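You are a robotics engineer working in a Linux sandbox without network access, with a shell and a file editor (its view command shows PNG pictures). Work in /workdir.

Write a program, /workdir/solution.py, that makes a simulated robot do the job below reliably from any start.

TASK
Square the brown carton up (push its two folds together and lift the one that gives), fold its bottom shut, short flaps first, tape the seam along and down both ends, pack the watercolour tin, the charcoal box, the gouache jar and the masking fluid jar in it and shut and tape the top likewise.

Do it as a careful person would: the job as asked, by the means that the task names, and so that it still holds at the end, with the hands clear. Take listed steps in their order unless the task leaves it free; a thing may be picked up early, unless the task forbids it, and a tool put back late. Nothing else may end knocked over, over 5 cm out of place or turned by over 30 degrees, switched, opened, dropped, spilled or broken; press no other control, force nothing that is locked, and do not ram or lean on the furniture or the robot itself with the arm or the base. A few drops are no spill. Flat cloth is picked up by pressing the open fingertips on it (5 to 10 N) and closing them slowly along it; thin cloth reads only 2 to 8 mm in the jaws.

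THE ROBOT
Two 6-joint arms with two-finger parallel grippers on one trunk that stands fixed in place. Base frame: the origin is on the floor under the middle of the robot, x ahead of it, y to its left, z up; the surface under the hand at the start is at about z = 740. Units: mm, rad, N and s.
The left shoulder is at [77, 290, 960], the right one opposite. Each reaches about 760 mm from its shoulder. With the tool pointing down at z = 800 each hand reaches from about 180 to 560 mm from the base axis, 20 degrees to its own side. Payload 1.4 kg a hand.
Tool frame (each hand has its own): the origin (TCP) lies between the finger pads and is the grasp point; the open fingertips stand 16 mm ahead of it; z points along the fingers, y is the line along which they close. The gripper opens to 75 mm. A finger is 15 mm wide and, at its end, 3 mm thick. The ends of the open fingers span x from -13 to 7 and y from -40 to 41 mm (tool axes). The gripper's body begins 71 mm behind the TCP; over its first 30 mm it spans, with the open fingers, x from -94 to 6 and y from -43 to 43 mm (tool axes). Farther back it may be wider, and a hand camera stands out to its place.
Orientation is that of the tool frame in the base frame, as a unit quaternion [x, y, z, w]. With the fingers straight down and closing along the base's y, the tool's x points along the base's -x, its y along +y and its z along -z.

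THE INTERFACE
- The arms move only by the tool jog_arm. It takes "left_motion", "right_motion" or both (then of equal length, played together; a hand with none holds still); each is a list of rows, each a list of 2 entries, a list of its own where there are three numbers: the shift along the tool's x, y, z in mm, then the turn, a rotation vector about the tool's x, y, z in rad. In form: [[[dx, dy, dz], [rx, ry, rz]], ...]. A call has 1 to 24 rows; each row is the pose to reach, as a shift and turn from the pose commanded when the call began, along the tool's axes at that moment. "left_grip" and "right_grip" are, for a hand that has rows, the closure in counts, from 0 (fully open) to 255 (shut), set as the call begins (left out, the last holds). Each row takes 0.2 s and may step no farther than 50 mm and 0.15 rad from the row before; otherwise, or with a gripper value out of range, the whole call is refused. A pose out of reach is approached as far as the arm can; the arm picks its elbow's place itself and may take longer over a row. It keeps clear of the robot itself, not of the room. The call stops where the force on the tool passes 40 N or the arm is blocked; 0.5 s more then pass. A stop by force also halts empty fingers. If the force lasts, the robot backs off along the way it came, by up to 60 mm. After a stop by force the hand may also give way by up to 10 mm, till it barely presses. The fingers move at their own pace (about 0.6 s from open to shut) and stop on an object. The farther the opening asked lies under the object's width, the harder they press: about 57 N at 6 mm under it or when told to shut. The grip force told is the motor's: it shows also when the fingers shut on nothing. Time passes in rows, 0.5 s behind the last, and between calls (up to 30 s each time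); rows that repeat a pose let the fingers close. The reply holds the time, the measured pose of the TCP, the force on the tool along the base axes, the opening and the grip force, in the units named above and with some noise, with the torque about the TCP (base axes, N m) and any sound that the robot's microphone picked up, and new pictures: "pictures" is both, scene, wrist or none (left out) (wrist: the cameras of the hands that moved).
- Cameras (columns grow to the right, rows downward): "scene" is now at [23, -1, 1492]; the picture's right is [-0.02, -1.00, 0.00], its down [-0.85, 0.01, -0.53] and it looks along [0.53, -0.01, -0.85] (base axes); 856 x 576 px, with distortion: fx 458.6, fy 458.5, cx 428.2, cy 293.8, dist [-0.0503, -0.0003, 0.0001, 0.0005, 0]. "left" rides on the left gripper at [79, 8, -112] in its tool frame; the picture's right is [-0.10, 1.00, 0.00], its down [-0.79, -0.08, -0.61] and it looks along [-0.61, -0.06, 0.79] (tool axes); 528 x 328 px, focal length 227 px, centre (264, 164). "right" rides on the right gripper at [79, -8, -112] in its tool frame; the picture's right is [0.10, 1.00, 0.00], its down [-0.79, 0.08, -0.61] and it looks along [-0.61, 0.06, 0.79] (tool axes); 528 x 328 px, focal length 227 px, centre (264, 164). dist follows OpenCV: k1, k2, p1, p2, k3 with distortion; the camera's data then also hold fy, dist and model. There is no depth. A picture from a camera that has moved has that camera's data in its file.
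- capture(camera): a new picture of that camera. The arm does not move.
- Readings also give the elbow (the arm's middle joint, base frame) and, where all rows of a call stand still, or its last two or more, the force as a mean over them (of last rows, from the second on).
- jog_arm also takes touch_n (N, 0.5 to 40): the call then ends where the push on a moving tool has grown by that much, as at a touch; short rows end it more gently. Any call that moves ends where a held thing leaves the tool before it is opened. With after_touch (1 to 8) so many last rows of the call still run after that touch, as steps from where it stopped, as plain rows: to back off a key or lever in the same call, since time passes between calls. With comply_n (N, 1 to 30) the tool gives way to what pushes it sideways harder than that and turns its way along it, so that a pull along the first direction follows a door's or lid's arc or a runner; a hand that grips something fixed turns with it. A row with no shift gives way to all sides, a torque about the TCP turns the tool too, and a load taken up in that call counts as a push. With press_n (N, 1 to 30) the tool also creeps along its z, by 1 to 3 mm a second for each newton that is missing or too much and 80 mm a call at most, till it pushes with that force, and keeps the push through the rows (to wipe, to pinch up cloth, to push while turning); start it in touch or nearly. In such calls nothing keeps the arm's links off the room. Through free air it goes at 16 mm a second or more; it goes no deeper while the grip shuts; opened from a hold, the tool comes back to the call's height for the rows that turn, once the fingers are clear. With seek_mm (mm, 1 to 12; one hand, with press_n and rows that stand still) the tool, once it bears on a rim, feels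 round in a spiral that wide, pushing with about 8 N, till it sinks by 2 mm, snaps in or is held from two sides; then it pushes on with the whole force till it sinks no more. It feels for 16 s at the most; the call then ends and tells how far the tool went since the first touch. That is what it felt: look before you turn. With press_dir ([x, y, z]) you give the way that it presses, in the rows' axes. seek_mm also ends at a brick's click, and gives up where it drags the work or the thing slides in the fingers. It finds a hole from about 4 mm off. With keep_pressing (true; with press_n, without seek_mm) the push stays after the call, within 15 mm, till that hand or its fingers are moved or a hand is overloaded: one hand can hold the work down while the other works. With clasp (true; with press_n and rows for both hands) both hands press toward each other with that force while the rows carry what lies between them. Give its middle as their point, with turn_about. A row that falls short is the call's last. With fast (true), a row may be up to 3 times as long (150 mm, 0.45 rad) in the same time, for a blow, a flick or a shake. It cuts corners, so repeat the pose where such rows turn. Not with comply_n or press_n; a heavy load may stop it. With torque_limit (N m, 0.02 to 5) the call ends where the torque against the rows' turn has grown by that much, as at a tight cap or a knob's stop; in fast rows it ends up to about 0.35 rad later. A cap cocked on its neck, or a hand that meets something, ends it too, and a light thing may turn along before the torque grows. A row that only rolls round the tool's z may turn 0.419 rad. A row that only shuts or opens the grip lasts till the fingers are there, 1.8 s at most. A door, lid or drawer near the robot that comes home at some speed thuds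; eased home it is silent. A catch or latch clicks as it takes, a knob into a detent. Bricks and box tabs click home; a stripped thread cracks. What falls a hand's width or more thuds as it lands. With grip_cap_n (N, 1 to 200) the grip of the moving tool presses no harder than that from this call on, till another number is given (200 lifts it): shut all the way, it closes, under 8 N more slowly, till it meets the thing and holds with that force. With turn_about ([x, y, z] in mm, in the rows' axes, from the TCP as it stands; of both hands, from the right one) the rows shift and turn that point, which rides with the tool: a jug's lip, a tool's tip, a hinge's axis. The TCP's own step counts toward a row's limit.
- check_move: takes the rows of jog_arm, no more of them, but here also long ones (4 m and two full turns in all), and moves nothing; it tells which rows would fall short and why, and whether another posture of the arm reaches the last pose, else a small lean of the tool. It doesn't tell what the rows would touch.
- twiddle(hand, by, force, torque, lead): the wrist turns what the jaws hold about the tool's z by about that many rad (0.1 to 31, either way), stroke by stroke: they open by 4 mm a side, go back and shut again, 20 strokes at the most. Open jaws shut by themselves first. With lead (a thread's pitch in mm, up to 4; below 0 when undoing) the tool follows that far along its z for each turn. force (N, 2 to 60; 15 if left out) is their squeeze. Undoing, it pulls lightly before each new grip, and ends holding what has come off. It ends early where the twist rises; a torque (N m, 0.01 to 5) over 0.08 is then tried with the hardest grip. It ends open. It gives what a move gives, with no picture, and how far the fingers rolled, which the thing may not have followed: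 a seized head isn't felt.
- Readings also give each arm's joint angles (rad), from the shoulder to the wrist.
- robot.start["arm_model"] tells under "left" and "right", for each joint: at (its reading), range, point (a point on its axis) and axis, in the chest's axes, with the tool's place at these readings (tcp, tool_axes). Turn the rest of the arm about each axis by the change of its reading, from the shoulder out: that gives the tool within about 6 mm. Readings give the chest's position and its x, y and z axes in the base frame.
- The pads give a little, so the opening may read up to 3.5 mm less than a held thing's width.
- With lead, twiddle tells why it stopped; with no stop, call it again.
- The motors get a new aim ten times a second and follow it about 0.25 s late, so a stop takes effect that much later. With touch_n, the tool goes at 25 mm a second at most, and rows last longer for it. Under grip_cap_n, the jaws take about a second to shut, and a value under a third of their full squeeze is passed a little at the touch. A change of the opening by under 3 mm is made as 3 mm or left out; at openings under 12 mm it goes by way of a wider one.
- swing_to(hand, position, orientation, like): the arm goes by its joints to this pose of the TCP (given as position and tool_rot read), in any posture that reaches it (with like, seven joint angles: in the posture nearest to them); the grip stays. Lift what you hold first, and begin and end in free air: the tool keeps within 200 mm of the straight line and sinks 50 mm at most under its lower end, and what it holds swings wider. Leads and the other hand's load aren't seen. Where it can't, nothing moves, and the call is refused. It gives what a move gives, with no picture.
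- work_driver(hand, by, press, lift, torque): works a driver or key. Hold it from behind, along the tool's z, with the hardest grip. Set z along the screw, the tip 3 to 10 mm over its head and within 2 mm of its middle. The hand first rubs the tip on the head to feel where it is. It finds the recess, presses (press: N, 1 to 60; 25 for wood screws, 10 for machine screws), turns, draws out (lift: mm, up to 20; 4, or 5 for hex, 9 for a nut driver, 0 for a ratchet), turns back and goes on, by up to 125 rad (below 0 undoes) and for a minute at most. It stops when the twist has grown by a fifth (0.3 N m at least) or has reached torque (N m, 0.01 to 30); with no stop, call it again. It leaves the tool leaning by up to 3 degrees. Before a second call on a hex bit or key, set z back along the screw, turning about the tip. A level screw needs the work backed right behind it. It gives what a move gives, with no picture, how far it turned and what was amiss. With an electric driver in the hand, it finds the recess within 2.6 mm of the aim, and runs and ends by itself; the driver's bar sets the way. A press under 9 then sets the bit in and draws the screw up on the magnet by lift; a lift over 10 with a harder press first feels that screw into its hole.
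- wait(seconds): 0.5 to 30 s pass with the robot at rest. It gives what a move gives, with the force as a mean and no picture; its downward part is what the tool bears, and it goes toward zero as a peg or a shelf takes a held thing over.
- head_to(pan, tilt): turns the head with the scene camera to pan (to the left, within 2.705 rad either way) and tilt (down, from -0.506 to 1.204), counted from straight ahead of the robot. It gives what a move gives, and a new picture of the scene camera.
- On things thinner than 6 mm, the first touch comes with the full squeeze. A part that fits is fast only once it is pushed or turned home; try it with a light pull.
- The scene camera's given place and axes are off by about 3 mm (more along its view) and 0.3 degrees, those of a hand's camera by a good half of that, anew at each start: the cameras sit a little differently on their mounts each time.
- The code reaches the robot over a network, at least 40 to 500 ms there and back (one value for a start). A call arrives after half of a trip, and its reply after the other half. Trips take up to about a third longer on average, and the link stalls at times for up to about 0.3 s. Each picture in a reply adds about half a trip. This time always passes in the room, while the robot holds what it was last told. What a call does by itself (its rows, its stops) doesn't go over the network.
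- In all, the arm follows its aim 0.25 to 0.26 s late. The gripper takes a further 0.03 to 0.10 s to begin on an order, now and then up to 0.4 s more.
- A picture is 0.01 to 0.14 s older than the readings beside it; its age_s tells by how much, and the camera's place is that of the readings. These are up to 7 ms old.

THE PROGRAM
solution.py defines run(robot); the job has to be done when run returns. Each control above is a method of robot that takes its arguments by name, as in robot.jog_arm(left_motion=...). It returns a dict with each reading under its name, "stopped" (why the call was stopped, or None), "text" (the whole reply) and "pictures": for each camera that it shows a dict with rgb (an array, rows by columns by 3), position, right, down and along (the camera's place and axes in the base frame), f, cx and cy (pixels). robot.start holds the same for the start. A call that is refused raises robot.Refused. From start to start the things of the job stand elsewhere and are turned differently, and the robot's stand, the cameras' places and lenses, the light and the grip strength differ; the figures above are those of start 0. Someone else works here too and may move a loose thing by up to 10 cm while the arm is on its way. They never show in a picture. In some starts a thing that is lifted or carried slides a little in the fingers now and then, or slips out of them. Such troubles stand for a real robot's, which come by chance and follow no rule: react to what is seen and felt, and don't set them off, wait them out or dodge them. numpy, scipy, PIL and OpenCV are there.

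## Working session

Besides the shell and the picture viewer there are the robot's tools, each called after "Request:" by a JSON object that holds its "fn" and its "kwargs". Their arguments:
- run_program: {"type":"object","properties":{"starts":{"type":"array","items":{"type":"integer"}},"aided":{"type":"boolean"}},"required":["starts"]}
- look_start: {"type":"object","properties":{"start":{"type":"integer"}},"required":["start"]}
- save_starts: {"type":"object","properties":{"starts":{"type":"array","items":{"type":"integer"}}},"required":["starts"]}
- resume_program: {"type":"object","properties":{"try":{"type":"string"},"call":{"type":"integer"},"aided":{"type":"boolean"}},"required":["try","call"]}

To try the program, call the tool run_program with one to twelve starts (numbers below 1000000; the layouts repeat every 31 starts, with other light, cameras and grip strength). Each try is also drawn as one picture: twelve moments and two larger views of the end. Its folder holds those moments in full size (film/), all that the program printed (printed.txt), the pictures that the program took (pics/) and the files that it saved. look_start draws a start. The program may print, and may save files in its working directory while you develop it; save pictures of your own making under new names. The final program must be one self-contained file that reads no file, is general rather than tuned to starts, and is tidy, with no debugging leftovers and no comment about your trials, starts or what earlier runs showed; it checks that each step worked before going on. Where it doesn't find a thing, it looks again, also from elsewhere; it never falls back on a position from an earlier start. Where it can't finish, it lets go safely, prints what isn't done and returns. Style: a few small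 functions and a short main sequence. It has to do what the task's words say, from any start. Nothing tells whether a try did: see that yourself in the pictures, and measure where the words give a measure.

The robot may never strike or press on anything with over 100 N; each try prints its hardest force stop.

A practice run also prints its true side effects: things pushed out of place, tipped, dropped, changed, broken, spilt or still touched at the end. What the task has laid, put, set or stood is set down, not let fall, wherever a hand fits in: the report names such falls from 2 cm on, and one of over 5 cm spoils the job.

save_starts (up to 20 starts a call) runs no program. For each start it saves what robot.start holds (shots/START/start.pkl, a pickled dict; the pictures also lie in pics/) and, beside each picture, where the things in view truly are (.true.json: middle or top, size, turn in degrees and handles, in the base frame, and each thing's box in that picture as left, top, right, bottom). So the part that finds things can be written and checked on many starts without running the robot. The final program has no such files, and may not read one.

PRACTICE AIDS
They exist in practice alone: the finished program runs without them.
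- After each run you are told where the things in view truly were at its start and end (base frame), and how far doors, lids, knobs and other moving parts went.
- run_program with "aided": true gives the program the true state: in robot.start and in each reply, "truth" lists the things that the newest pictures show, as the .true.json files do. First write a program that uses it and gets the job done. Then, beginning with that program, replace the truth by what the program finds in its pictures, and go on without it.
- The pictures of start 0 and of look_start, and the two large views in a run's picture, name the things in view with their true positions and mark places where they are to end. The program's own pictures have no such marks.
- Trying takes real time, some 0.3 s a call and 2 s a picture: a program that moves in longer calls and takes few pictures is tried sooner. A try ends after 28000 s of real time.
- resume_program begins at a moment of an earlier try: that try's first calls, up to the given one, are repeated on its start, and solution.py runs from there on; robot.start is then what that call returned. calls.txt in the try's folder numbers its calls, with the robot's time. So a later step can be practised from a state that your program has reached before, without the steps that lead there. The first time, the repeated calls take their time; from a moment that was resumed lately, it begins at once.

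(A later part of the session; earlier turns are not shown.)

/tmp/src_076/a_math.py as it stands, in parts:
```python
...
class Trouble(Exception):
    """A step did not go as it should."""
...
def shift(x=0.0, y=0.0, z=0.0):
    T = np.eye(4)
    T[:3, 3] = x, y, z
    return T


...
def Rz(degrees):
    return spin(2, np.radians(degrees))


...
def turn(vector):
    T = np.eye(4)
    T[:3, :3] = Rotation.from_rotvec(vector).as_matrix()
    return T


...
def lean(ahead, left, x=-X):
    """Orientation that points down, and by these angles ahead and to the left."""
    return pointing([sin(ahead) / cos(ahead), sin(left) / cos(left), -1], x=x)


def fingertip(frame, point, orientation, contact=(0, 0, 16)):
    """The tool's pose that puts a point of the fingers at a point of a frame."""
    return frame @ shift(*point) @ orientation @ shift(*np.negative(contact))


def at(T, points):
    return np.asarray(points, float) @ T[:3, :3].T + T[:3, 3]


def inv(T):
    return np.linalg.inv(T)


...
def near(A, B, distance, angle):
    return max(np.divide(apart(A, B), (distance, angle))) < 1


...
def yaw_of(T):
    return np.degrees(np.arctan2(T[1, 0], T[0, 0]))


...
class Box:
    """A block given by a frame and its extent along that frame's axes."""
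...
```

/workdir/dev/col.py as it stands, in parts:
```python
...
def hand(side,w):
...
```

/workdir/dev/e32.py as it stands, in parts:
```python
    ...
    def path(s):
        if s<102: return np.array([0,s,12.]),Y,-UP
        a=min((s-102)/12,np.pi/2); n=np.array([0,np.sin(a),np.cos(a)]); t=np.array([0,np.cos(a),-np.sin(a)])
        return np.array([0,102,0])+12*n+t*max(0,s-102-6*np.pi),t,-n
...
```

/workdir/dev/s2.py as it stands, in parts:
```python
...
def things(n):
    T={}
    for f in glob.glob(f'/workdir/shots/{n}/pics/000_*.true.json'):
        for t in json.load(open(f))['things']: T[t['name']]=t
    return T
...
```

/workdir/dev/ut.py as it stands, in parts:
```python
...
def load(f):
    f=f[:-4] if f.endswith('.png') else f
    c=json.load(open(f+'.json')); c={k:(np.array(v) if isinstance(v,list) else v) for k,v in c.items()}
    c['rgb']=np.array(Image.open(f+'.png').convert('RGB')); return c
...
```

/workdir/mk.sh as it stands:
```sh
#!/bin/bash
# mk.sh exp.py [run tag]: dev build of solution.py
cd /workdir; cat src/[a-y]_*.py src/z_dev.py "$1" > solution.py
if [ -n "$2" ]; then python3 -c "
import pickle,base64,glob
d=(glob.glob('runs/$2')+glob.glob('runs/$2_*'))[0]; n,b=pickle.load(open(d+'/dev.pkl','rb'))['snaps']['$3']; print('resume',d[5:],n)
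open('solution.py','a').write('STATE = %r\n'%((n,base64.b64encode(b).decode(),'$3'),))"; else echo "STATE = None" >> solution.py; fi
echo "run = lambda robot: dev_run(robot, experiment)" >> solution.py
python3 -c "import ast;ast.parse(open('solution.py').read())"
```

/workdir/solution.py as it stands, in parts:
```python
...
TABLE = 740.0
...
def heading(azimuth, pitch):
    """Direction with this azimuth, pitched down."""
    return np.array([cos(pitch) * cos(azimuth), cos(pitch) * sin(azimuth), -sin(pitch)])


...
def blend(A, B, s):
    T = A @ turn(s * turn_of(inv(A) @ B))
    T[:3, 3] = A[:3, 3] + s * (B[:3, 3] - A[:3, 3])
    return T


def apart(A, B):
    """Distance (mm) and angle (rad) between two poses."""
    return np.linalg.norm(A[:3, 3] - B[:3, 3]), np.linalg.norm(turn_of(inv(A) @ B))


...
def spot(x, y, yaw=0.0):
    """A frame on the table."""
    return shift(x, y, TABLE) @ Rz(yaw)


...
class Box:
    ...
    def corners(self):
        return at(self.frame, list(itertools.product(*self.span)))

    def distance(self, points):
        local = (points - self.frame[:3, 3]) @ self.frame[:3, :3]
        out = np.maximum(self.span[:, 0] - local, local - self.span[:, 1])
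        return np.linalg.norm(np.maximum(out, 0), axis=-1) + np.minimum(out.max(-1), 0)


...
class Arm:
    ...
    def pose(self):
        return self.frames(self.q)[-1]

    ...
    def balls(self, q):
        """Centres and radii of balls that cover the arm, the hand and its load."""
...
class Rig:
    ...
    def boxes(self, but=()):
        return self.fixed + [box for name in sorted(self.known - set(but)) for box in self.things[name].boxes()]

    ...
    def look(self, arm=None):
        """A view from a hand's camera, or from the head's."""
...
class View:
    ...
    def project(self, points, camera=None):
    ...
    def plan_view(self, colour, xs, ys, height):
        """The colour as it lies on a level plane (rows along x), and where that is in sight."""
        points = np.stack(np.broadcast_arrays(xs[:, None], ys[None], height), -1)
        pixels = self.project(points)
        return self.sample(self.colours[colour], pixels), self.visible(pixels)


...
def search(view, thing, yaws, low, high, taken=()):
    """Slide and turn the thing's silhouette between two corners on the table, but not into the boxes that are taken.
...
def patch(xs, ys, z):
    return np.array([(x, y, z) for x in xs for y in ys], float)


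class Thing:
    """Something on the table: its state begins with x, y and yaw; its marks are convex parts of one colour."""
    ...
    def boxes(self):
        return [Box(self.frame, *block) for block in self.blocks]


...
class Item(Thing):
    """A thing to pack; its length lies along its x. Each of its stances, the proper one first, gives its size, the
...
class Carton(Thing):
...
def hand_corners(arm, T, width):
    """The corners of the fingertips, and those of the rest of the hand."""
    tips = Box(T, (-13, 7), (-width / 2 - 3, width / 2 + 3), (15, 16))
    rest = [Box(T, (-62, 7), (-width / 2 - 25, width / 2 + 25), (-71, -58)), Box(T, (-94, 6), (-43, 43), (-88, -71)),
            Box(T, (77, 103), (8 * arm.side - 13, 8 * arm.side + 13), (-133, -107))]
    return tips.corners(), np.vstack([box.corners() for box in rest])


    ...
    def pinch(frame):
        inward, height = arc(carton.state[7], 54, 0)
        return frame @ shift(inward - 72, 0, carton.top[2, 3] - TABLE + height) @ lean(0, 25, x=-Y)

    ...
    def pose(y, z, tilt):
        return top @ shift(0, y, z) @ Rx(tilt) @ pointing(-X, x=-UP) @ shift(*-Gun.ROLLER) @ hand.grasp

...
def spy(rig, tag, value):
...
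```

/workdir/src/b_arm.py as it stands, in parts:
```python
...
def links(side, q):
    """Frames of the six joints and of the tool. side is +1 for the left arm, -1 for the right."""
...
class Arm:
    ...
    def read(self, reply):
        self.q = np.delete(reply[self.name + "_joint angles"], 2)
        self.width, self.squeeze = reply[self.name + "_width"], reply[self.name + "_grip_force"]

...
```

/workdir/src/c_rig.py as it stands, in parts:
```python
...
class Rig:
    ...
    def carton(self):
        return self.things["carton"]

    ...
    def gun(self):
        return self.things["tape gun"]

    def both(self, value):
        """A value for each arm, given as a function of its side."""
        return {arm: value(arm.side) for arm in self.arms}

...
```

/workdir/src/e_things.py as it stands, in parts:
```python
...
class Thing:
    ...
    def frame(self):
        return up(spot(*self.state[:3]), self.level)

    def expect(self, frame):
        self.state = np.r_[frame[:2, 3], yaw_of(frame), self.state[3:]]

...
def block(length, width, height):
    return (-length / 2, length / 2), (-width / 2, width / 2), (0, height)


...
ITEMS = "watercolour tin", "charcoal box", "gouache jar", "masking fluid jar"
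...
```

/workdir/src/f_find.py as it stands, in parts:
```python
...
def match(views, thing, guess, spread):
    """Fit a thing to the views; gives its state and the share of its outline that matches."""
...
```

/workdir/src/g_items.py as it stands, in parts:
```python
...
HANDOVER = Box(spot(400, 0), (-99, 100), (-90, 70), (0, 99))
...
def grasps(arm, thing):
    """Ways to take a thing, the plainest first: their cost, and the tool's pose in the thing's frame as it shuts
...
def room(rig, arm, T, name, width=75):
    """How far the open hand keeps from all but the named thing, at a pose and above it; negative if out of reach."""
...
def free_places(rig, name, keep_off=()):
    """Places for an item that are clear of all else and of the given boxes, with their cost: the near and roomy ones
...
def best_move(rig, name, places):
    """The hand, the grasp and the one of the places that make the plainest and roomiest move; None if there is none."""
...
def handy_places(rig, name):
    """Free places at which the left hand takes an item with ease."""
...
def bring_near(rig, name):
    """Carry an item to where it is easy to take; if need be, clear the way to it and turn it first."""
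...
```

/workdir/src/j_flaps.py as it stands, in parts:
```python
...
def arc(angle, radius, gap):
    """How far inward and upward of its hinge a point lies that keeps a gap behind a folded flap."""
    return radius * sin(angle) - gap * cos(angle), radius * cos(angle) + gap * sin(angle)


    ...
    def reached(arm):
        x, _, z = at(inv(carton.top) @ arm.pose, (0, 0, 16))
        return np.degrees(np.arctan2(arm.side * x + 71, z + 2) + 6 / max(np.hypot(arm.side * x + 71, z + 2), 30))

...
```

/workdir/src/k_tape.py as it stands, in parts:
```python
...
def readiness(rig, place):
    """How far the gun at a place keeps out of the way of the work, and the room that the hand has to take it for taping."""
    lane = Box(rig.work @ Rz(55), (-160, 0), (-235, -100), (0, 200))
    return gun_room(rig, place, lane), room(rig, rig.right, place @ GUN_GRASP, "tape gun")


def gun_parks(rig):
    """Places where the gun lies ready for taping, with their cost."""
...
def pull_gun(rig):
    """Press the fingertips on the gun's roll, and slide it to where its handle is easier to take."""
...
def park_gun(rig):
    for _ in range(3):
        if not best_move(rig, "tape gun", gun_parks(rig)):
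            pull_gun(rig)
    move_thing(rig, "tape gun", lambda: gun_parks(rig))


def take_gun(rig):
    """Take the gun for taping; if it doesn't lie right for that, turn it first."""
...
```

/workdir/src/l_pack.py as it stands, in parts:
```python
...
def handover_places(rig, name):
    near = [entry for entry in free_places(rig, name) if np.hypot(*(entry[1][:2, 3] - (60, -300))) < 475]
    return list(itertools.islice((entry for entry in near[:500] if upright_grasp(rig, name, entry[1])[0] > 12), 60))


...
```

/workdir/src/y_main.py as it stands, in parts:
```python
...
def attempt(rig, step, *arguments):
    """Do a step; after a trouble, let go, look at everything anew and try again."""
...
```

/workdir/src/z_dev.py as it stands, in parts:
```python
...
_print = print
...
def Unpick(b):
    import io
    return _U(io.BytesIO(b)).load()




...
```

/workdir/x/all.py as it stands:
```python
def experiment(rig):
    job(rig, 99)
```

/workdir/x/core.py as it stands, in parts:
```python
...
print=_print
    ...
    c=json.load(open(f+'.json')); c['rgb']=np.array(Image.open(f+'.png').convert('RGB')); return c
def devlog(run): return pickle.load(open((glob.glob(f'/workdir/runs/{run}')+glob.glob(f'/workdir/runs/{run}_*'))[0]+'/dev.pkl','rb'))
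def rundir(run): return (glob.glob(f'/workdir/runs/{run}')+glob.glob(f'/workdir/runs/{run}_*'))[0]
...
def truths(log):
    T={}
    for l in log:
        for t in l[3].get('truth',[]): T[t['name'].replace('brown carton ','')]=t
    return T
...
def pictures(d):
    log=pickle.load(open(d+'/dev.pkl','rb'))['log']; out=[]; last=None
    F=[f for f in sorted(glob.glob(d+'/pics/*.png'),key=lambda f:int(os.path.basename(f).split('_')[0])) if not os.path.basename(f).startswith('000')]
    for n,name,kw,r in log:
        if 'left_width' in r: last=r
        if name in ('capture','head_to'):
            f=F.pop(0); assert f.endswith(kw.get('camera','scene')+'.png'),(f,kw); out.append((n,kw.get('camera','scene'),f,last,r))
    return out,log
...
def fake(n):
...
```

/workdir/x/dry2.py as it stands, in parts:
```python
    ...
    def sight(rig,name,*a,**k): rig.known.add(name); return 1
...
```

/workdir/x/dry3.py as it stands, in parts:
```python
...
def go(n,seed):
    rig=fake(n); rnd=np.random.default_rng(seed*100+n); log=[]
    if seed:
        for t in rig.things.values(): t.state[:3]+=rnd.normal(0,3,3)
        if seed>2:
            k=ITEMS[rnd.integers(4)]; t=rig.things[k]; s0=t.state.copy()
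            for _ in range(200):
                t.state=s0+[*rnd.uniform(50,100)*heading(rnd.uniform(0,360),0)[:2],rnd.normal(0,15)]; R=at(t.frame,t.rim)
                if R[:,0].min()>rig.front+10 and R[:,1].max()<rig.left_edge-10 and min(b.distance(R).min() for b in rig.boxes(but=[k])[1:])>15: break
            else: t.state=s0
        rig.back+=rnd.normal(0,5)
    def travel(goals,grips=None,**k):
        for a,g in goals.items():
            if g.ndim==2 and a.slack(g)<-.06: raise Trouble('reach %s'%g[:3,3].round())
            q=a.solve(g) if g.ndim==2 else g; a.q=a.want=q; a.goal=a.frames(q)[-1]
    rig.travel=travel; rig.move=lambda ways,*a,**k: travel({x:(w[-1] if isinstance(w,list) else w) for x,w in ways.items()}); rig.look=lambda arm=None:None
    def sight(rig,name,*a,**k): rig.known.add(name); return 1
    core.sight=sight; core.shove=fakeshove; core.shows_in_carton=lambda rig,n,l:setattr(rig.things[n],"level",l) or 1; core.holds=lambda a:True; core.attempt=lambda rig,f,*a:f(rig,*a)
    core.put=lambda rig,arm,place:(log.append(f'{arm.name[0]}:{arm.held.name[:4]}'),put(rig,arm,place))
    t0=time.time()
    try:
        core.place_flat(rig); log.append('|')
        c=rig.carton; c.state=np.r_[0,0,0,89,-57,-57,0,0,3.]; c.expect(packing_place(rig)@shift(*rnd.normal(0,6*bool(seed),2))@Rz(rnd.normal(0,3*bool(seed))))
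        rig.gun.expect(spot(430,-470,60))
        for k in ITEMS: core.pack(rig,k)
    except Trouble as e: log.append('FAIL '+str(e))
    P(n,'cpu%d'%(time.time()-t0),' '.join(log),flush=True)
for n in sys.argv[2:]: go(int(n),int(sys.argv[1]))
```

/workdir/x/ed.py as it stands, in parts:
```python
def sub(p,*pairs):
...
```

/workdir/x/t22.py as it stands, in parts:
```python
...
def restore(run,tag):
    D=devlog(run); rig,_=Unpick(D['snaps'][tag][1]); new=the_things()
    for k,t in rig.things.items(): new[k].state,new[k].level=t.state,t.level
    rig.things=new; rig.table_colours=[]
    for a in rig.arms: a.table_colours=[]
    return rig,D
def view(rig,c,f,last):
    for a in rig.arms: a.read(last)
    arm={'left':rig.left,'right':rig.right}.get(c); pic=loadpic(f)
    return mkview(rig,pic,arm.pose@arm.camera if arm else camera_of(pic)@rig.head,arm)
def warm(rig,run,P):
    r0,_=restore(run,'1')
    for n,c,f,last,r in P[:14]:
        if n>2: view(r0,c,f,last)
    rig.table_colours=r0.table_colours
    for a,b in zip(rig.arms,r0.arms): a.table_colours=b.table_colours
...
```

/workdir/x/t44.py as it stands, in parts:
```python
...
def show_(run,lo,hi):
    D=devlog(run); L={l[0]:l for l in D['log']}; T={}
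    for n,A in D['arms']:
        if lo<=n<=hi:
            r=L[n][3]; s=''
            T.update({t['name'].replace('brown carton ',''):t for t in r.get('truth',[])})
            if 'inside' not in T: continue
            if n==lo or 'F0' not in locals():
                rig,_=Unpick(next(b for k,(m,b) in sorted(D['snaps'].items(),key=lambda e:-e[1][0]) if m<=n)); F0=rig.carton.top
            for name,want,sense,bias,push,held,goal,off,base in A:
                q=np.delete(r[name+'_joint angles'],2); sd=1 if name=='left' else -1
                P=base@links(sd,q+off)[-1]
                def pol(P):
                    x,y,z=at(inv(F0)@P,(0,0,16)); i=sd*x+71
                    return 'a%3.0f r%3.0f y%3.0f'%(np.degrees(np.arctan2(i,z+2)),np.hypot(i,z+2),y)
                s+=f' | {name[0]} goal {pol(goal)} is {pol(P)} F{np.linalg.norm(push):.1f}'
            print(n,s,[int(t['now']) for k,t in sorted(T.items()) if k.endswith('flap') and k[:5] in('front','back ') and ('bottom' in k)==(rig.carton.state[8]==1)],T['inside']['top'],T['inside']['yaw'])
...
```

View /workdir/x/a.png

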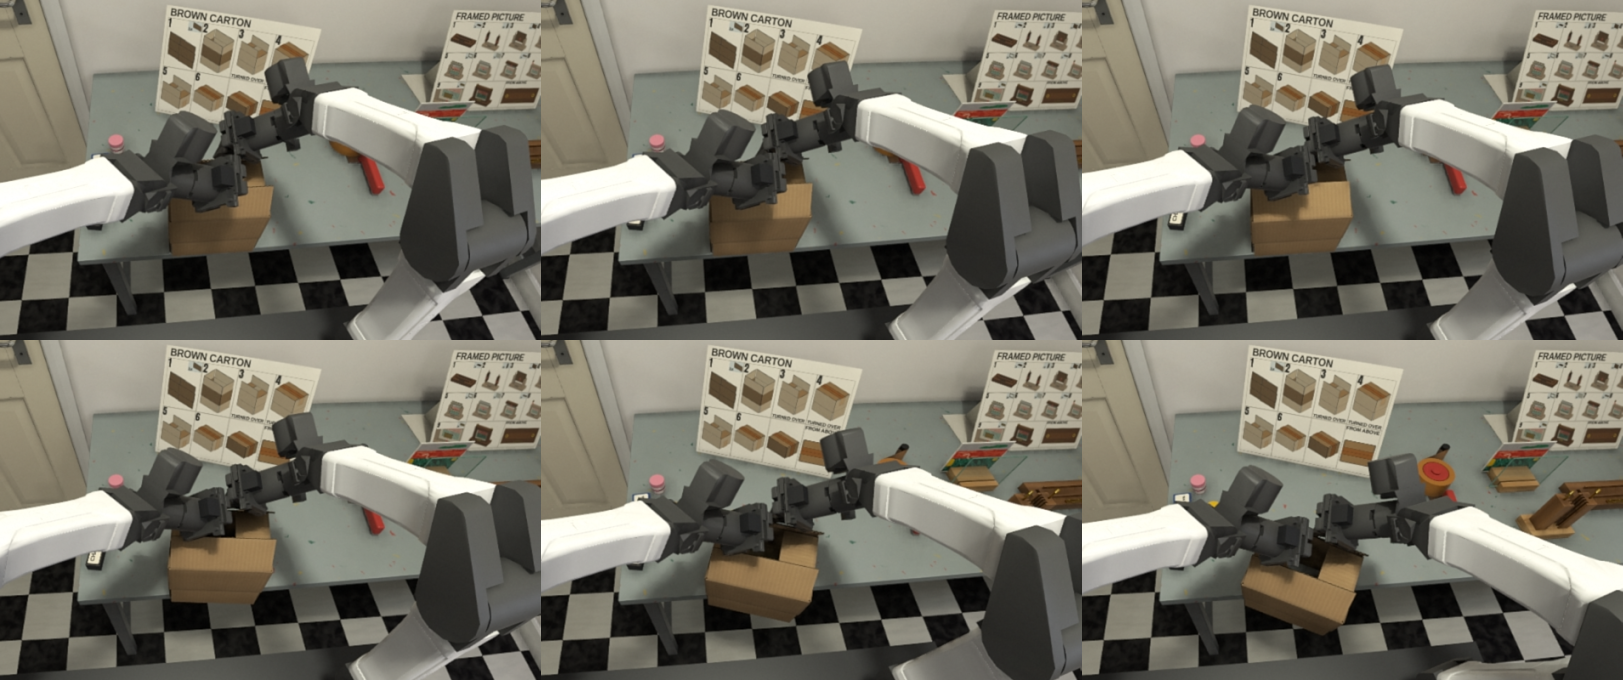

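```bash
cd /workdir/x; cat > t45.py <<'E'
# long flaps statistics: radius of fingertips (true carton where known)
from core import *
import re
for d in sorted(sum((glob.glob('/workdir/runs/'+p) for p in sys.argv[1:]),[])):
    try: D=pickle.load(open(d+'/dev.pkl','rb'))
    except Exception: continue
    L={l[0]:l for l in D['log']}; A=dict(D['arms']); groups=[]
    for s in D['text']:
        m=re.match(r'  longs \((\d+), (-?\d+), (-?\d+), (.*?)\) F .*#(\d+) ',s.replace('np.float64(','').replace('),',',').replace('))',')'))
        if m:
            if m[1]=='0': groups.append([])
            groups[-1].append((int(m[5]),[float(v) for v in m[4].split(',')]))
    for g in groups:
        n0=g[0][0]; rig,_=Unpick(next(b for k,(m,b) in sorted(D['snaps'].items(),key=lambda e:-e[1][0]) if m<=n0)); out={'left':[],'right':[]}; err=[]
        for n,st in g:
            r=L[n][3]; rig.carton.state[:3]=st; F=rig.carton.top; T={t['name'].replace('brown carton ',''):t for t in r.get('truth',[])}
            if 'inside' in T and rig.carton.state[8]==1: err.append(T['inside']['top'][0]-st[0])
            for name,want,sense,bias,push,held,goal,off,base in A[n]:
                q=np.delete(r[name+'_joint angles'],2); sd=1 if name=='left' else -1
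                x,y,z=at(inv(F)@base@links(sd,q+off)[-1],(0,0,16)); i=sd*x+71
                out[name].append((np.degrees(np.arctan2(i,z+2)),np.hypot(i,z+2)))
        f=lambda o:' '.join('%d/%d'%tuple(np.round(v)) for v in o[3:9])
        print(os.path.basename(d)[1:].replace('_start','/'),int(rig.carton.state[8]),len(g),'e%d'%np.median(err[:6]) if err else '','L',f(out['left']),'R',f(out['right']))
E
python3 t45.py '083_*' '086_*'
```

```text
83/103 1 11 e-4 L 17/54 27/53 46/62 63/64 66/57 70/50 R 30/51 33/53 39/55 45/58 52/56 61/56
83/103 3 10  L 22/57 32/55 53/65 61/61 64/55 78/57 R 34/54 37/55 40/56 47/56 59/56 88/66
83/115 1 10 e0 L 17/54 29/54 48/57 66/58 79/46 83/56 R 31/50 33/54 42/55 57/57 73/54 88/56
83/115 3 9  L 18/55 33/56 56/61 66/55 83/55 85/56 R 34/55 34/57 44/57 61/58 88/65 89/61
83/186 1 10 e-9 L 22/59 31/57 51/68 63/65 73/58 81/61 R 28/52 34/54 42/56 55/58 75/60 84/55
83/186 3 10  L 22/58 31/56 49/64 58/60 71/59 83/57 R 31/53 35/54 38/56 52/56 84/66 85/55
83/189 1 11 e-1 L 19/53 28/52 50/63 60/60 67/49 76/42 R 28/51 32/53 38/55 49/57 59/55 70/53
83/189 3 10  L 19/57 33/59 56/64 60/60 63/52 78/49 R 35/53 36/54 39/55 49/55 58/54 85/62
83/203 1 11 e6 L 19/54 33/53 54/63 65/59 69/54 77/47 R 31/52 36/53 41/56 50/58 60/58 70/57
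83/203 3 10  L 21/56 31/55 52/61 64/57 67/55 79/54 R 36/53 37/55 41/55 47/55 59/56 87/66
83/205 1 10 e-2 L 21/55 28/53 47/65 59/62 72/58 82/59 R 25/52 33/54 41/56 52/57 67/54 86/58
83/205 3 10  L 19/53 28/52 48/64 60/63 70/59 84/58 R 31/55 33/56 37/57 52/57 86/66 85/56
83/209 1 10 e2 L 18/54 29/54 55/61 62/55 64/52 79/54 R 33/56 35/56 38/57 47/57 64/58 89/66
83/212 1 10 e-3 L 22/56 34/55 51/58 63/59 68/58 82/57 R 31/49 36/54 43/56 49/58 62/58 86/65
83/212 3 10  L 22/53 31/51 50/61 63/60 65/57 77/59 R 33/51 37/56 41/56 46/57 62/58 88/63
83/213 1 12 e-8 L 19/55 29/53 46/58 64/61 64/58 71/50 R 29/50 34/54 40/56 44/59 53/60 65/58
83/214 1 9 e1 L 21/54 31/53 43/51 64/59 83/55 85/59 R 27/51 33/56 43/57 58/58 84/66 86/58
83/216 1 11 e-4 L 20/57 27/56 49/66 63/63 67/56 73/49 R 28/50 36/53 41/54 48/56 54/54 66/54
86/13 1 11 e0 L 17/52 26/51 37/49 66/62 72/57 81/52 R 30/50 35/54 37/55 45/57 58/60 75/61
86/16 1 15 e-8 L 20/56 31/55 54/66 67/67 68/54 69/50 R 35/52 38/53 40/53 57/57 61/60 64/58
86/18 1 11 e0 L 19/53 30/52 54/61 64/55 63/52 71/46 R 35/53 38/54 41/54 45/54 57/55 68/53
86/209 1 11 e3 L 16/54 27/54 43/58 67/62 69/56 77/47 R 30/51 33/54 36/54 45/57 56/58 69/57
86/212 1 11 e-2 L 21/55 30/55 42/54 61/63 67/60 82/57 R 30/48 35/53 40/55 45/57 61/57 75/58
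86/213 1 11 e-7 L 21/54 29/52 46/61 63/61 66/58 72/50 R 26/51 35/53 41/55 47/58 54/58 63/56
86/214 1 10 e1 L 20/54 29/52 43/51 60/57 75/57 83/58 R 28/51 35/55 39/55 52/58 80/65 85/56
86/216 1 11 e-4 L 15/50 27/50 51/58 63/59 66/54 70/46 R 34/54 35/55 38/54 44/55 54/55 72/57
86/3 1 11 e-2 L 22/57 33/56 59/63 63/58 68/49 77/45 R 34/53 37/54 43/57 50/55 59/55 71/54
86/7 1 10 e-4 L 20/59 29/59 50/69 61/64 69/51 83/58 R 29/51 34/54 41/55 51/55 65/54 85/58
86/9 1 12 e-2 L 19/54 30/55 37/51 59/60 67/59 71/52 R 32/50 32/49 39/54 44/58 52/59 58/57
```

```bash
cd /workdir/x; cat ed.py; cat > e13.py <<'E'
from ed import sub
sub('g_items', '''def clear(rig, zone, margin):
''', '''def make_room(rig, name, zone):
    """Move whichever other item takes up the place that this one needs outside a zone."""
    item = rig.things[name]
    for other in sorted(rig.known & set(ITEMS) - {name}):
        rig.known.discard(other)
        move = best_move(rig, name, free_places(rig, name, zone))
        rig.known.add(other)
        for margin in (50, 20) if move else ():
            needed = zone + [Box(F, *block(item.length + 10, item.width + margin, 99)) for F in (item.frame, move[3])]
            if best_move(rig, other, free_places(rig, other, needed)):
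                return move_thing(rig, other, lambda: free_places(rig, other, needed))


def put_aside(rig, name, zone):
    move_thing(rig, name, lambda: free_places(rig, name, zone), bring_near, lambda *_: make_room(rig, name, zone))


def clear(rig, zone, margin):
''', '''        attempt(rig, move_thing, names[0], lambda: free_places(rig, names[0], zone))''',
 '''        attempt(rig, put_aside, names[0], zone)''',
'''def move_thing(rig, name, places, relay=True):
    """Put a thing in one of the places that places() lists."""
    def choose():
        move = best_move(rig, name, places())
        if not move and relay and name in ITEMS:
            bring_near(rig, name)
            move = best_move(rig, name, places())
''', '''def move_thing(rig, name, places, *remedies):
    """Put a thing in one of the places that places() lists; while no hand can, try the remedies in turn."""
    def choose():
        move = best_move(rig, name, places())
        for remedy in remedies:
            if not move:
                remedy(rig, name)
                move = best_move(rig, name, places())
''', '[lane, HANDOVER]), relay=False)', '[lane, HANDOVER]))', 'handy_places(rig, name), relay=False)', 'handy_places(rig, name))')
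sub('l_pack', 'lambda: handover_places(rig, name))', 'lambda: handover_places(rig, name), bring_near)')
sub('e_things', '''        return [(shift(along, -17.5) @ Rz(azimuth), abs(along + 72) / 60, 0, tilt)
                for along in (-72, -52) for''', '''        return [(shift(along, -17.5) @ Rz(azimuth), cost, 0, tilt)
                for along, cost in ((-72, 0), (-52, 0.3), (-95, 1.5), (-120, 4)) for''')
sub('k_tape', ('def pull_gun(rig):', 'def take_gun(rig):'), '''def park_gun(rig):
    move_thing(rig, "tape gun", lambda: gun_parks(rig))


''')
sub('j_flaps', '''    def at_flaps(inward, height, along):
        return rig.both(lambda side: fingertip(carton.top, (side * (inward - 71), side * along, height - 2),
                                               lean(20, -side * 54, x=side * Y)))
''', '''    def at_flap(side, inward, height, along):
        return fingertip(carton.top, (side * (inward - 71), side * along, height - 2), lean(20, -side * 54, x=side * Y))

    def at_flaps(*point):
        return rig.both(lambda side: at_flap(side, *point))
''', '''        rig.move(at_flaps(*arc(angle, 54, 6), np.interp(angle, (0, 50, 90), (-9, 0, 7))),
''', '''        along, low = np.interp(angle, (0, 50, 90), (-9, 0, 7)), np.interp(angle, (25, 45, 58, 75), (0, 8, 8, 0))
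        rig.move(rig.both(lambda side: at_flap(side, *arc(angle, 54 - low * (side > 0), 6), along)),
''', '''    if not near(carton.frame, rig.work, 60, 0.25):''', '''    if not near(carton.frame, rig.work, 35, 0.2):''',
'''    rig.move(at_flaps(-22, 56, -9), settle=1)
''', '''    rig.move(at_flaps(-22, 56, -9), settle=1)
    place = carton.frame
''', '''        angles = {arm: reached(arm) for arm in rig.arms}
        if min''', '''        if not near(carton.frame, place, 18, 0.15):
            raise Trouble("the carton slides away under the long flaps")
        angles = {arm: reached(arm) for arm in rig.arms}
        if min''')
E
python3 e13.py; sed -n '/^def gun_parks/,/^def gun_way/p' ../src/k_tape.py
python3 - <<'E'
import re,glob,numpy as np
o=[]
for f in sorted(glob.glob('/workdir/runs/07[78]_*/log.txt')+glob.glob('/workdir/runs/08*/log.txt')):
    g=None
    for s in open(f):
        m=re.match(r'  longs \((\d+), (-?\d+), (-?\d+), (.*?)\) F ',s.replace('np.float64(','').replace('),',',').replace('))',')'))
        if m:
            v=np.array([float(x) for x in m[4].split(',')])
            if m[1]=='0': g=v; o.append([0,0])
            o[-1]=[max(o[-1][0],np.hypot(*(v-g)[:2])),max(o[-1][1],abs(v-g)[2])]
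print(len(o),sorted(round(a) for a,b in o)[-12:],sorted(round(b) for a,b in o)[-8:])
E
```

```text
def sub(p,*pairs):
    s=open('/workdir/src/'+p).read()
    for a,b in zip(pairs[::2],pairs[1::2]):
        if isinstance(a,tuple):
            i=s.index(a[0]); j=s.index(a[1],i+1) if a[1] else len(s); s=s[:i]+b+s[j:]
        else:
            assert s.count(a)==1,(p,a,s.count(a)); s=s.replace(a,b)
    open('/workdir/src/'+p,'w').write(s)
def gun_parks(rig):
    """Places where the gun lies ready for taping, with their cost."""
    places = []
    for x, y, yaw in itertools.product(range(390, 511, 20), range(-510, -360, 20), range(30, 71, 10)):
        gap, space = readiness(rig, spot(x, y, yaw))
        if gap > 0 and space > 5 and x > rig.front + 55:
            places.append((abs(x - 430) / 80 + abs(yaw - 60) / 30 - min(gap, 35) / 20 - min(space, 15) / 20, spot(x, y, yaw)))
    return sorted(places, key=lambda place: place[0])


def pull_gun(rig):
    """Press the fingertips on the gun's roll, and slide it to where its handle is easier to take."""
    def choose():
        start = rig.gun.frame
        for goal in (440, -420), (500, -420), (440, -500), (580, -420):
            way = goal - at(start, (-40, -17, 0))[:2]
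            frames = [shift(*way * share) @ start for share in np.linspace(0, min(1, 170 / np.hypot(*way)), 7)]
            if min(gun_room(rig, F) for F in frames) > min(5, gun_room(rig, start) - 3):
                T = touching(rig, rig.right, "tape gun", (30, 9, 55), frames, width=50)
                if T is not None:
                    return {rig.right: hover(start @ T), rig.left: ASIDE}, {rig.right: T}, frames
        raise Trouble("no hand gets at the tape gun")

    _, poses, frames = approach(rig, "tape gun", choose, 50)
    drag(rig, "tape gun", poses, frames, 9)
    rig.gun.expect(frames[-1])
    rig.stand_aside()
    find(rig, "tape gun")


def park_gun(rig):
    for _ in range(3):
        if not best_move(rig, "tape gun", gun_parks(rig)):
            pull_gun(rig)
    move_thing(rig, "tape gun", lambda: gun_parks(rig))


def take_gun(rig):
    """Take the gun for taping; if it doesn't lie right for that, turn it first."""
    def choose():
        if min(readiness(rig, rig.gun.frame) + np.array([12, 0])) < 0:
            park_gun(rig)
        return [{rig.right: hover(rig.gun.frame @ GUN_GRASP)}]

    approach(rig, "tape gun", choose, 75)
    pick(rig, rig.right, "tape gun", GUN_GRASP, GUN_GRASP)
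    spy(rig, "gun", 0)


def gun_way(rig):
66 [7, 7, 8, 8, 8, 9, 10, 10, 12, 14, 15, 76] [7, 8, 8, 8, 8, 9, 9, 19]Traceback (most recent call last):
  File "/workdir/x/e13.py", line 2, in <module>
    sub('g_items', '''def clear(rig, zone, margin):
    ~~~^^^^^^^^^^^^^^^^^^^^^^^^^^^^^^^^^^^^^^^^^^^^
    ''', '''def make_room(rig, name, zone):
    ^^^^^^^^^^^^^^^^^^^^^^^^^^^^^^^^^^^^^^^
    ...<33 lines>...
                    move = best_move(rig, name, places())
                    ^^^^^^^^^^^^^^^^^^^^^^^^^^^^^^^^^^^^^
    ''', '[lane, HANDOVER]), relay=False)', '[lane, HANDOVER]))', 'handy_places(rig, name), relay=False)', 'handy_places(rig, name))')
    ^^^^^^^^^^^^^^^^^^^^^^^^^^^^^^^^^^^^^^^^^^^^^^^^^^^^^^^^^^^^^^^^^^^^^^^^^^^^^^^^^^^^^^^^^^^^^^^^^^^^^^^^^^^^^^^^^^^^^^^^^^^^^^^^^^
  File "/workdir/x/ed.py", line 2, in sub
    s=open('/workdir/src/'+p).read()
      ~~~~^^^^^^^^^^^^^^^^^^^
FileNotFoundError: [Errno 2] No such file or directory: '/workdir/src/g_items'
```

```bash
cd /workdir/x; sed -i "s#'/workdir/src/'+p#'/workdir/src/'+p.replace('.py','')+'.py'#g" ed.py; sed -i 's/place, 18, 0.15/place, 20, 0.21/' e13.py; python3 e13.py && cat > t46.py <<'E'
# clearing logic from a snapshot; gun move margins on all layouts
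import core,sys,time
from core import *
core.DRY=True; P=core._print
exec(open('dry3.py').read().split('def go')[0].split('\n',3)[3])
import t22
src=open('dry3.py').read().replace("rig=fake(n);","rig=RIG or fake(n);").split('for n in sys.argv')[0]
rig,D=t22.restore(sys.argv[1],'1'); RIG=rig
exec(src); go(0,0)
E
timeout 300 python3 t46.py 086_start21; cat > t47.py <<'E'
import core,sys,time
from core import *
core.DRY=True
for n in map(int,sys.argv[1:]):
    out=[]
    for dx,base in ((0,0),(8,-4),(20,-4)):
        rig=fake(n); rig.right.base=shift(base); rig.gun.state[0]+=dx
        for k in ITEMS: rig.known.discard(k)
        c=rig.carton; c.state=np.r_[0,0,0,89,92,92,50,50,1.]; c.expect(rig.work@Rz(53))
        ready=min(readiness(rig,rig.gun.frame)+np.array([12,0]))>=0
        m=best_move(rig,'tape gun',gun_parks(rig))
        out.append('ready' if ready else m and 'x%d p%d'%(m[2][0,3],np.degrees(np.arccos(-m[2][2,2]))))
    core._print(n,rig.gun.state.round(),out,flush=True)
E
(timeout 500 python3 t47.py $(seq 0 15) > o1.txt & timeout 500 python3 t47.py $(seq 16 30) > o2.txt; wait); cat o1.txt o2.txt
```

```text
0 cpu31 l:mask l:char l:wate l:char l:wate | l:wate l:char l:goua l:mask
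0 [ 486. -516.   10.] ['x-72 p0', 'x-72 p0', 'x-72 p0']
1 [ 524. -489.    9.] ['x-72 p0', 'x-72 p0', 'x-72 p0']
2 [ 510. -571.    4.] ['x-72 p0', 'x-72 p0', 'x-72 p0']
3 [ 467. -619.   10.] ['x-72 p0', 'x-72 p0', 'x-72 p0']
4 [ 536. -616.   10.] ['x-72 p11', 'x-72 p24', 'x-72 p24']
5 [ 465. -637.    3.] ['x-72 p0', 'x-72 p0', 'x-72 p11']
6 [ 581. -521.    2.] ['x-72 p11', 'x-72 p11', 'x-72 p11']
7 [ 480. -658.   21.] ['x-52 p24', 'x-52 p24', 'x-72 p24']
8 [ 555. -634.    8.] ['x-72 p24', 'x-72 p24', 'x-72 p24']
9 [ 495. -470.   10.] ['x-72 p0', 'x-72 p0', 'x-72 p0']
10 [ 512. -508.   10.] ['x-72 p0', 'x-72 p0', 'x-72 p0']
11 [ 573. -535.   26.] ['x-72 p11', 'x-72 p24', 'x-72 p24']
12 [ 453. -561.   19.] ['ready', 'ready', 'ready']
13 [ 436. -566.   10.] ['x-72 p0', 'x-72 p0', 'x-72 p0']
14 [ 632. -511.   -3.] ['x-72 p11', 'x-72 p24', 'x-72 p24']
15 [ 481. -617.   -3.] ['x-72 p0', 'x-72 p0', 'x-72 p0']
16 [ 590. -590.   10.] ['x-72 p24', 'x-72 p24', 'x-72 p24']
17 [ 503. -509.   15.] ['x-72 p0', 'x-72 p0', 'x-72 p0']
18 [ 590. -590.   10.] ['x-72 p24', 'x-72 p24', 'x-72 p24']
19 [ 428. -454.    0.] ['x-72 p0', 'x-72 p0', 'x-72 p0']
20 [ 490. -640.   10.] ['x-72 p11', 'x-72 p11', 'x-72 p11']
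21 [ 506. -451.   28.] ['x-72 p0', 'x-72 p0', 'x-72 p0']
22 [ 590. -640.   10.] ['x-72 p34', 'x-72 p34', 'x-72 p42']
23 [ 590. -540.   10.] ['x-72 p11', 'x-72 p24', 'x-72 p24']
24 [ 540. -540.   10.] ['x-72 p0', 'x-72 p0', 'x-72 p11']
25 [ 490. -540.   10.] ['x-72 p0', 'x-72 p0', 'x-72 p0']
26 [ 464. -459.    1.] ['x-72 p0', 'x-72 p0', 'x-72 p0']
27 [ 590. -440.   10.] ['x-72 p0', 'x-72 p11', 'x-72 p11']
28 [ 440. -490.   10.] ['x-72 p0', 'x-72 p0', 'x-72 p0']
29 [ 540. -540.   10.] ['x-72 p0', 'x-72 p0', 'x-72 p11']
30 [ 590. -590.   10.] ['x-72 p24', 'x-72 p24', 'x-72 p24']
```

```bash
cd /workdir/x; python3 - <<'E'
import core
from core import *
import t22
lay=pickle.load(open('lay.pkl','rb')); print([n for n in lay if 'gun' not in lay[n]])
for d in sorted(glob.glob('/workdir/runs/0[678]*_start*')):
    n=int(d.split('start')[1])%31
    try: D=pickle.load(open(d+'/dev.pkl','rb')); rig,_=Unpick(D['snaps']['1'][1])
    except Exception as e: continue
    if 'tape gun' in rig.things: lay[n]['gun']=list(rig.gun.state[:3]); lay[n]['seen']=1
print([n for n in lay if 'gun' not in lay[n]],{n:np.round(lay[n]['gun']).astype(int).tolist() for n in lay if 'gun' in lay[n] and lay[n]['gun'][0]>560})
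pickle.dump(lay,open('lay.pkl','wb'))
rig,D=t22.restore('086_start18','100'); hand=rig.right
print(hand.base[:3,3],hand.offset*1000,len(gun_parks(rig)))
for dx in (0,10,20,40):
    rig.gun.state[0]=634+dx
    ok=[(round(c,1),int(s[0,3]),int(np.degrees(np.arccos(-s[2,2]))),round(room(rig,hand,rig.gun.frame@s,'tape gun'))) for c,s,h in grasps(hand,rig.gun)]
    print(dx,[o for o in ok if o[3]>-1][:12]); m=best_move(rig,'tape gun',gun_parks(rig)); print(m and (m[2][:3,3],m[3][:2,3],yaw_of(m[3])))
E
```

```text
[16, 18, 20, 22, 23, 24, 25, 27, 28, 29, 30]
[] {6: [562, -527, 2], 14: [614, -512, -2], 16: [630, -575, -5], 18: [634, -589, 6], 23: [675, -553, 11], 30: [674, -567, -1]}
[-2.7 -2.7 -3.2] [  0.7  -6.3   5.8 -10.   -9.3 -19.3] 52
0 [(0.8, -72, 34, 65), (1.1, -72, 42, 63), (1.2, -72, 48, 62), (1.3, -72, 52, 62), (1.4, -52, 42, 67), (1.4, -72, 56, 63), (1.5, -72, 59, 64), (1.5, -52, 48, 66), (1.6, -52, 52, 65), (1.7, -52, 56, 66), (1.8, -72, 26, 81), (1.8, -52, 59, 68)]
(array([-72. , -17.5,  25. ]), array([ 450., -510.]), np.float64(50.0))
10 [(0.8, -72, 34, 66), (1.1, -72, 42, 64), (1.2, -72, 48, 63), (1.3, -72, 52, 62), (1.4, -52, 42, 67), (1.4, -72, 56, 63), (1.5, -72, 59, 65), (1.5, -52, 48, 66), (1.6, -52, 52, 66), (1.7, -52, 56, 66), (1.8, -72, 26, 81), (1.8, -52, 59, 68)]
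(array([-72. , -17.5,  25. ]), array([ 450., -510.]), np.float64(50.0))
20 [(1.1, -72, 42, 65), (1.2, -72, 48, 63), (1.3, -72, 52, 63), (1.4, -52, 42, 68), (1.4, -72, 56, 64), (1.5, -72, 59, 66), (1.5, -52, 48, 67), (1.6, -52, 52, 66), (1.7, -52, 56, 67), (1.8, -52, 59, 69), (2.0, -72, 35, 80), (2.2, -72, 43, 79)]
(array([-72. , -17.5,  25. ]), array([ 450., -510.]), np.float64(50.0))
40 [(1.1, -72, 42, 66), (1.2, -72, 48, 65), (1.3, -72, 52, 64), (1.4, -72, 56, 65), (1.5, -72, 59, 67), (1.5, -52, 48, 68), (1.6, -52, 52, 67), (1.7, -52, 56, 68), (1.8, -52, 59, 69), (2.0, -72, 35, 80), (2.2, -72, 43, 79), (2.4, -72, 49, 79)]
(array([-72. , -17.5,  25. ]), array([ 450., -510.]), np.float64(50.0))
```

```bash
cd /workdir; ls runs/086_start18 runs/086_start18/pics | head -20; sed -n '30,33p' runs/086_start18/calls.txt | cut -c1-400; cat runs/086_start18/pics/$(ls runs/086_start18/pics | grep json | sed -n 5p) | head -c 900; python3 -m pyflakes --version; cat src/[a-y]_*.py | awk 'length>120{print length": "$0}' | cut -c1-150; df -h /workdir | tail -1; du -sh runs
```

```text
runs/086_start18:
calls.txt
dev.pkl
film
film.png
log.txt
pics
printed.txt
solution.py

runs/086_start18/pics:
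000_left.json
000_left.png
000_right.json
000_right.png
000_scene.json
000_scene.png
002_scene.json
002_scene.png
003_scene.json
30 64.9 s jog_arm
31 65.0 s capture
32 65.1 s capture
33 66.4 s jog_arm
{"position": [23.4, -5.6, 1492.7], "right": [-0.0808, -0.9967, 0.0], "down": [-0.8392, 0.068, -0.5395], "along": [0.5377, -0.0436, -0.842], "f": 431.2, "cx": 428.2, "cy": 293.8, "fy": 431.1, "dist": [-0.0503, -0.0003, 0.0001, 0.0005, 0], "model": "radial", "age_s": 0.033}127:         maps = [cv2.blur(view.plan_view(colour, xs, ys, TABLE)[0], (1, 3) if axis else (3, 1)) for colour in ("light", "warm")]
124:                 *((size, colour, Box(np.eye(4), *block(*size)).corners(), 180) for size in (size, (length, height, width))))
139:                 for along, cost in ((-72, 0), (-52, 0.3), (-95, 1.5), (-120, 4)) for azimuth in (0, 180) for tilt in (0, -12, 12, -22, 22)]
127:     leaflet = Thing("leaflet", "paper", [np.vstack([patch([0], (-210, 210), 0), patch([150], (-210, 210), 265)])], [], 360, 10)
121:         parts = [thing.parts(np.r_[x[36 + 3 * i:39 + 3 * i], thing.state[3:]]) for i, thing in enumerate(things[:count])]
121:         gap = min(Box(np.eye(4), *part).distance(hand_corners(arm, held, thing.width)[1]).min() for part in thing.blocks)
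123:     A fold gives only when pushed on its seam. With one finger on the table, each hand's upper finger is just that high."""
129:     pitches = np.add((45 + (40 if rig.carton.state[8] == 3 else 15) * turned, 40 - 12 * turned), max(0, 380 - frame[0, 3]) / 2.5)
124:         rig.move({hand: [pinch(blend(carton.frame, goal, s)) for s in np.linspace(0, 1, 8)]}, step=14, angle=0.07, settle=1)
125:                                            lean(15 - roll / 18, -side * tilt, x=heading(180 - side * roll, 0)), (-3, 0, 16)))
128:     return min((box.distance(at(place, balls[:, :3])) - balls[:, 3]).min() for box in [*rig.boxes(but=["tape gun"])[1:], *more])
124:     """How far the gun at a place keeps out of the way of the work, and the room that the hand has to take it for taping."""
126:             places.append((abs(x - 430) / 80 + abs(yaw - 60) / 30 - min(gap, 35) / 20 - min(space, 15) / 20, spot(x, y, yaw)))
121:     middle, sides = (view.project(at(frame, patch(xs, (-3, 0, 3), 0))) for xs in (range(-12, 13, 6), (-52, -40, 40, 52)))
/dev/vda        252G  8.7G   73G  11% /
6.9G	runs
python3.13: No module named pyflakes
```

```bash
cd /workdir/x; cat > e14.py <<'E'
from ed import sub
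sub('f_find', '''def match(views, thing, guess, spread):
    """Fit a thing to the views; gives its state and the share of its outline that matches."""''',
'''def match(views, thing, guess, spread, least=0.4):
    """Fit a thing to the views; gives its state and the share that matches of its outline in sight, which counts
    as no less than a given part of the whole."""''', 'max(seen, 0.4 * whole, 8)', 'max(seen, least * whole, 8)',
'''    needed = share + 0.1 * (share >= enough)
''', '''    needed, least = share + 0.1 * (share >= enough), 0.85 if name == "tape gun" and name in rig.known else 0.4
''', '''            found = match(views, thing, np.r_[search(view, thing, yaws, low, high, taken), thing.state[3:]], spread)
''', '''            guess = np.r_[search(view, thing, yaws, low, high, taken), thing.state[3:]]
            found = match(views, thing, guess, spread, least)
''', '''    leaflet = Thing("leaflet", "paper", [np.vstack([patch([0], (-210, 210), 0), patch([150], (-210, 210), 265)])], [], 360, 10)
''', '''    page = np.vstack([patch([0], (-210, 210), 0), patch([150], (-210, 210), 265)])
    leaflet = Thing("leaflet", "paper", [page], [], 360, 10)
''', '''        parts = [thing.parts(np.r_[x[36 + 3 * i:39 + 3 * i], thing.state[3:]]) for i, thing in enumerate(things[:count])]
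''', '''        places = x[36:].reshape(-1, 3)[:count]
        parts = [thing.parts(np.r_[place, thing.state[3:]]) for place, thing in zip(places, things)]
''', '''    for i, thing in enumerate(things):
        thing.state[:3] = x[36 + 3 * i:39 + 3 * i]
''', '''    for place, thing in zip(x[36:].reshape(-1, 3), things):
        thing.state[:3] = place
''')
sub('d_view', '''        maps = [cv2.blur(view.plan_view(colour, xs, ys, TABLE)[0], (1, 3) if axis else (3, 1)) for colour in ("light", "warm")]
''', '''        maps = [cv2.blur(view.plan_view(colour, xs, ys, TABLE)[0], (1, 3) if axis else (3, 1))
                for colour in ("light", "warm")]
''')
sub('e_things', '''    return Item(name, (size, label_colour, patch(*block(*label, 0)[:2], height), 180),
                *((size, colour, Box(np.eye(4), *block(*size)).corners(), 180) for size in (size, (length, height, width))))
''', '''    odd = [(size, colour, Box(np.eye(4), *block(*size)).corners(), 180) for size in (size, (length, height, width))]
    return Item(name, (size, label_colour, patch(*block(*label, 0)[:2], height), 180), *odd)
''', '''(-120, 4)) for azimuth''', '''(-120, 4))
                for azimuth''')
sub('g_items', '''        gap = min(Box(np.eye(4), *part).distance(hand_corners(arm, held, thing.width)[1]).min() for part in thing.blocks)
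''', '''        body = hand_corners(arm, held, thing.width)[1]
        gap = min(Box(np.eye(4), *part).distance(body).min() for part in thing.blocks)
''', '''    share = sight(rig, name, [rig.look(arm), rig.look()])
    spy(rig, "last look", (name, share, *apart(before, thing.frame)))
''', '''    sight(rig, name, [rig.look(arm), rig.look()])
    spy(rig, "last look", (name, 0, *apart(before, thing.frame)))
''')
sub('h_square', '''With one finger on the table, each hand's upper finger is just that high."""''',
'''With one finger on the table, each hand's upper finger is just that
    high."""''')
sub('i_turn', '''    pitches = np.add((45 + (40 if rig.carton.state[8] == 3 else 15) * turned, 40 - 12 * turned), max(0, 380 - frame[0, 3]) / 2.5)
''', '''    steeper = max(0, 380 - frame[0, 3]) / 2.5
    pitches = 45 + steeper + (40 if rig.carton.state[8] == 3 else 15) * turned, 40 + steeper - 12 * turned
''', '''        rig.move({hand: [pinch(blend(carton.frame, goal, s)) for s in np.linspace(0, 1, 8)]}, step=14, angle=0.07, settle=1)
''', '''        way = [pinch(blend(carton.frame, goal, share)) for share in np.linspace(0, 1, 8)]
        rig.move({hand: way}, step=14, angle=0.07, settle=1)
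''')
sub('j_flaps', '''    return rig.both(lambda side: fingertip(rig.carton.top, (roll / 4 - 12, side * (101 - inward), height - 6),
                                           lean(15 - roll / 18, -side * tilt, x=heading(180 - side * roll, 0)), (-3, 0, 16)))
''', '''    def pose(side):
        hand = lean(15 - roll / 18, -side * tilt, x=heading(180 - side * roll, 0))
        return fingertip(rig.carton.top, (roll / 4 - 12, side * (101 - inward), height - 6), hand, (-3, 0, 16))

    return rig.both(pose)
''')
sub('k_tape', '''    balls = np.array(rig.gun.bulk)
    return min((box.distance(at(place, balls[:, :3])) - balls[:, 3]).min() for box in [*rig.boxes(but=["tape gun"])[1:], *more])
''', '''    balls, boxes = np.array(rig.gun.bulk), [*rig.boxes(but=["tape gun"])[1:], *more]
    return min((box.distance(at(place, balls[:, :3])) - balls[:, 3]).min() for box in boxes)
''', '''and the room that the hand has to take it for taping."""''', '''and the room that the hand has to take it."""''',
'''            places.append((abs(x - 430) / 80 + abs(yaw - 60) / 30 - min(gap, 35) / 20 - min(space, 15) / 20, spot(x, y, yaw)))
''', '''            cost = abs(x - 430) / 80 + abs(yaw - 60) / 30 - min(gap, 35) / 20 - min(space, 15) / 20
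            places.append((cost, spot(x, y, yaw)))
''', '''    middle, sides = (view.project(at(frame, patch(xs, (-3, 0, 3), 0))) for xs in (range(-12, 13, 6), (-52, -40, 40, 52)))
''', '''    middle, sides = (view.project(at(frame, patch(xs, (-3, 0, 3), 0)))
                     for xs in (range(-12, 13, 6), (-52, -40, 40, 52)))
''')
E
python3 e14.py; cd ..; cat > final.sh <<'E'
#!/bin/bash
# tidy build of solution.py
cd /workdir; cat src/head.txt src/[a-y]_*.py | grep -v -E '^\s*spy\(' | python3 -c "
import sys,re,ast
s=re.sub(r'\n{4,}','\n\n\n',sys.stdin.read()).rstrip()+'\n'; ast.parse(s); open('solution.py','w').write(s)"
grep -c spy solution.py; awk 'length>120' solution.py; wc -l solution.py
E
chmod +x final.sh; cat > src/head.txt <<'E'
"""Erect a flat carton, tape its bottom, pack four things in it and tape its top, with two arms.

The things are found by fitting their silhouettes to the pictures. Every step looks first, checks what it has done,
and is tried again after a trouble. Lengths are in mm, forces in N, and angles in degrees unless said otherwise.
"""
E
./final.sh; cd x; python3 - <<'E'
import core
from core import *
import t22
rig,D=t22.restore('086_start18','100'); P,log=pictures(rundir('086_start18')); t22.warm(rig,'086_start18',P)
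n,c,f,last,r=next(p for p in P if p[0]==209); v=t22.view(rig,c,f,last); print(match([v],rig.gun,rig.gun.state,rig.gun.spread),sight(rig,'tape gun',[v]),rig.gun.state)
E
(timeout 200 python3 dry2.py 23 2>&1 | tail -8)
```

```text
0
2036 solution.py
(array([ 634.2, -588.2,    4.6]), np.float64(0.7407407407407407)) 0.7407407407407407 [ 634.2 -588.2    4.6]
23 t=1110 cpu 36 13 travel r slack (0.01, [407, -201, 992]); 18 carry l trunk (-5, [304, -40, 814]); 18 lay_tape r trunk (-1, [220, 30, 931])
```

```bash
cd /workdir; ./mk.sh x/all.py; cd x; mkdir -p /tmp/frozen && rm -rf /tmp/frozen/* ; (nohup nice -n 19 sh -c 'for s in 3 4; do python3 dry3.py $s $(seq 0 30); done' > dry3.txt 2>&1 &)
```

```text
(no output)
```

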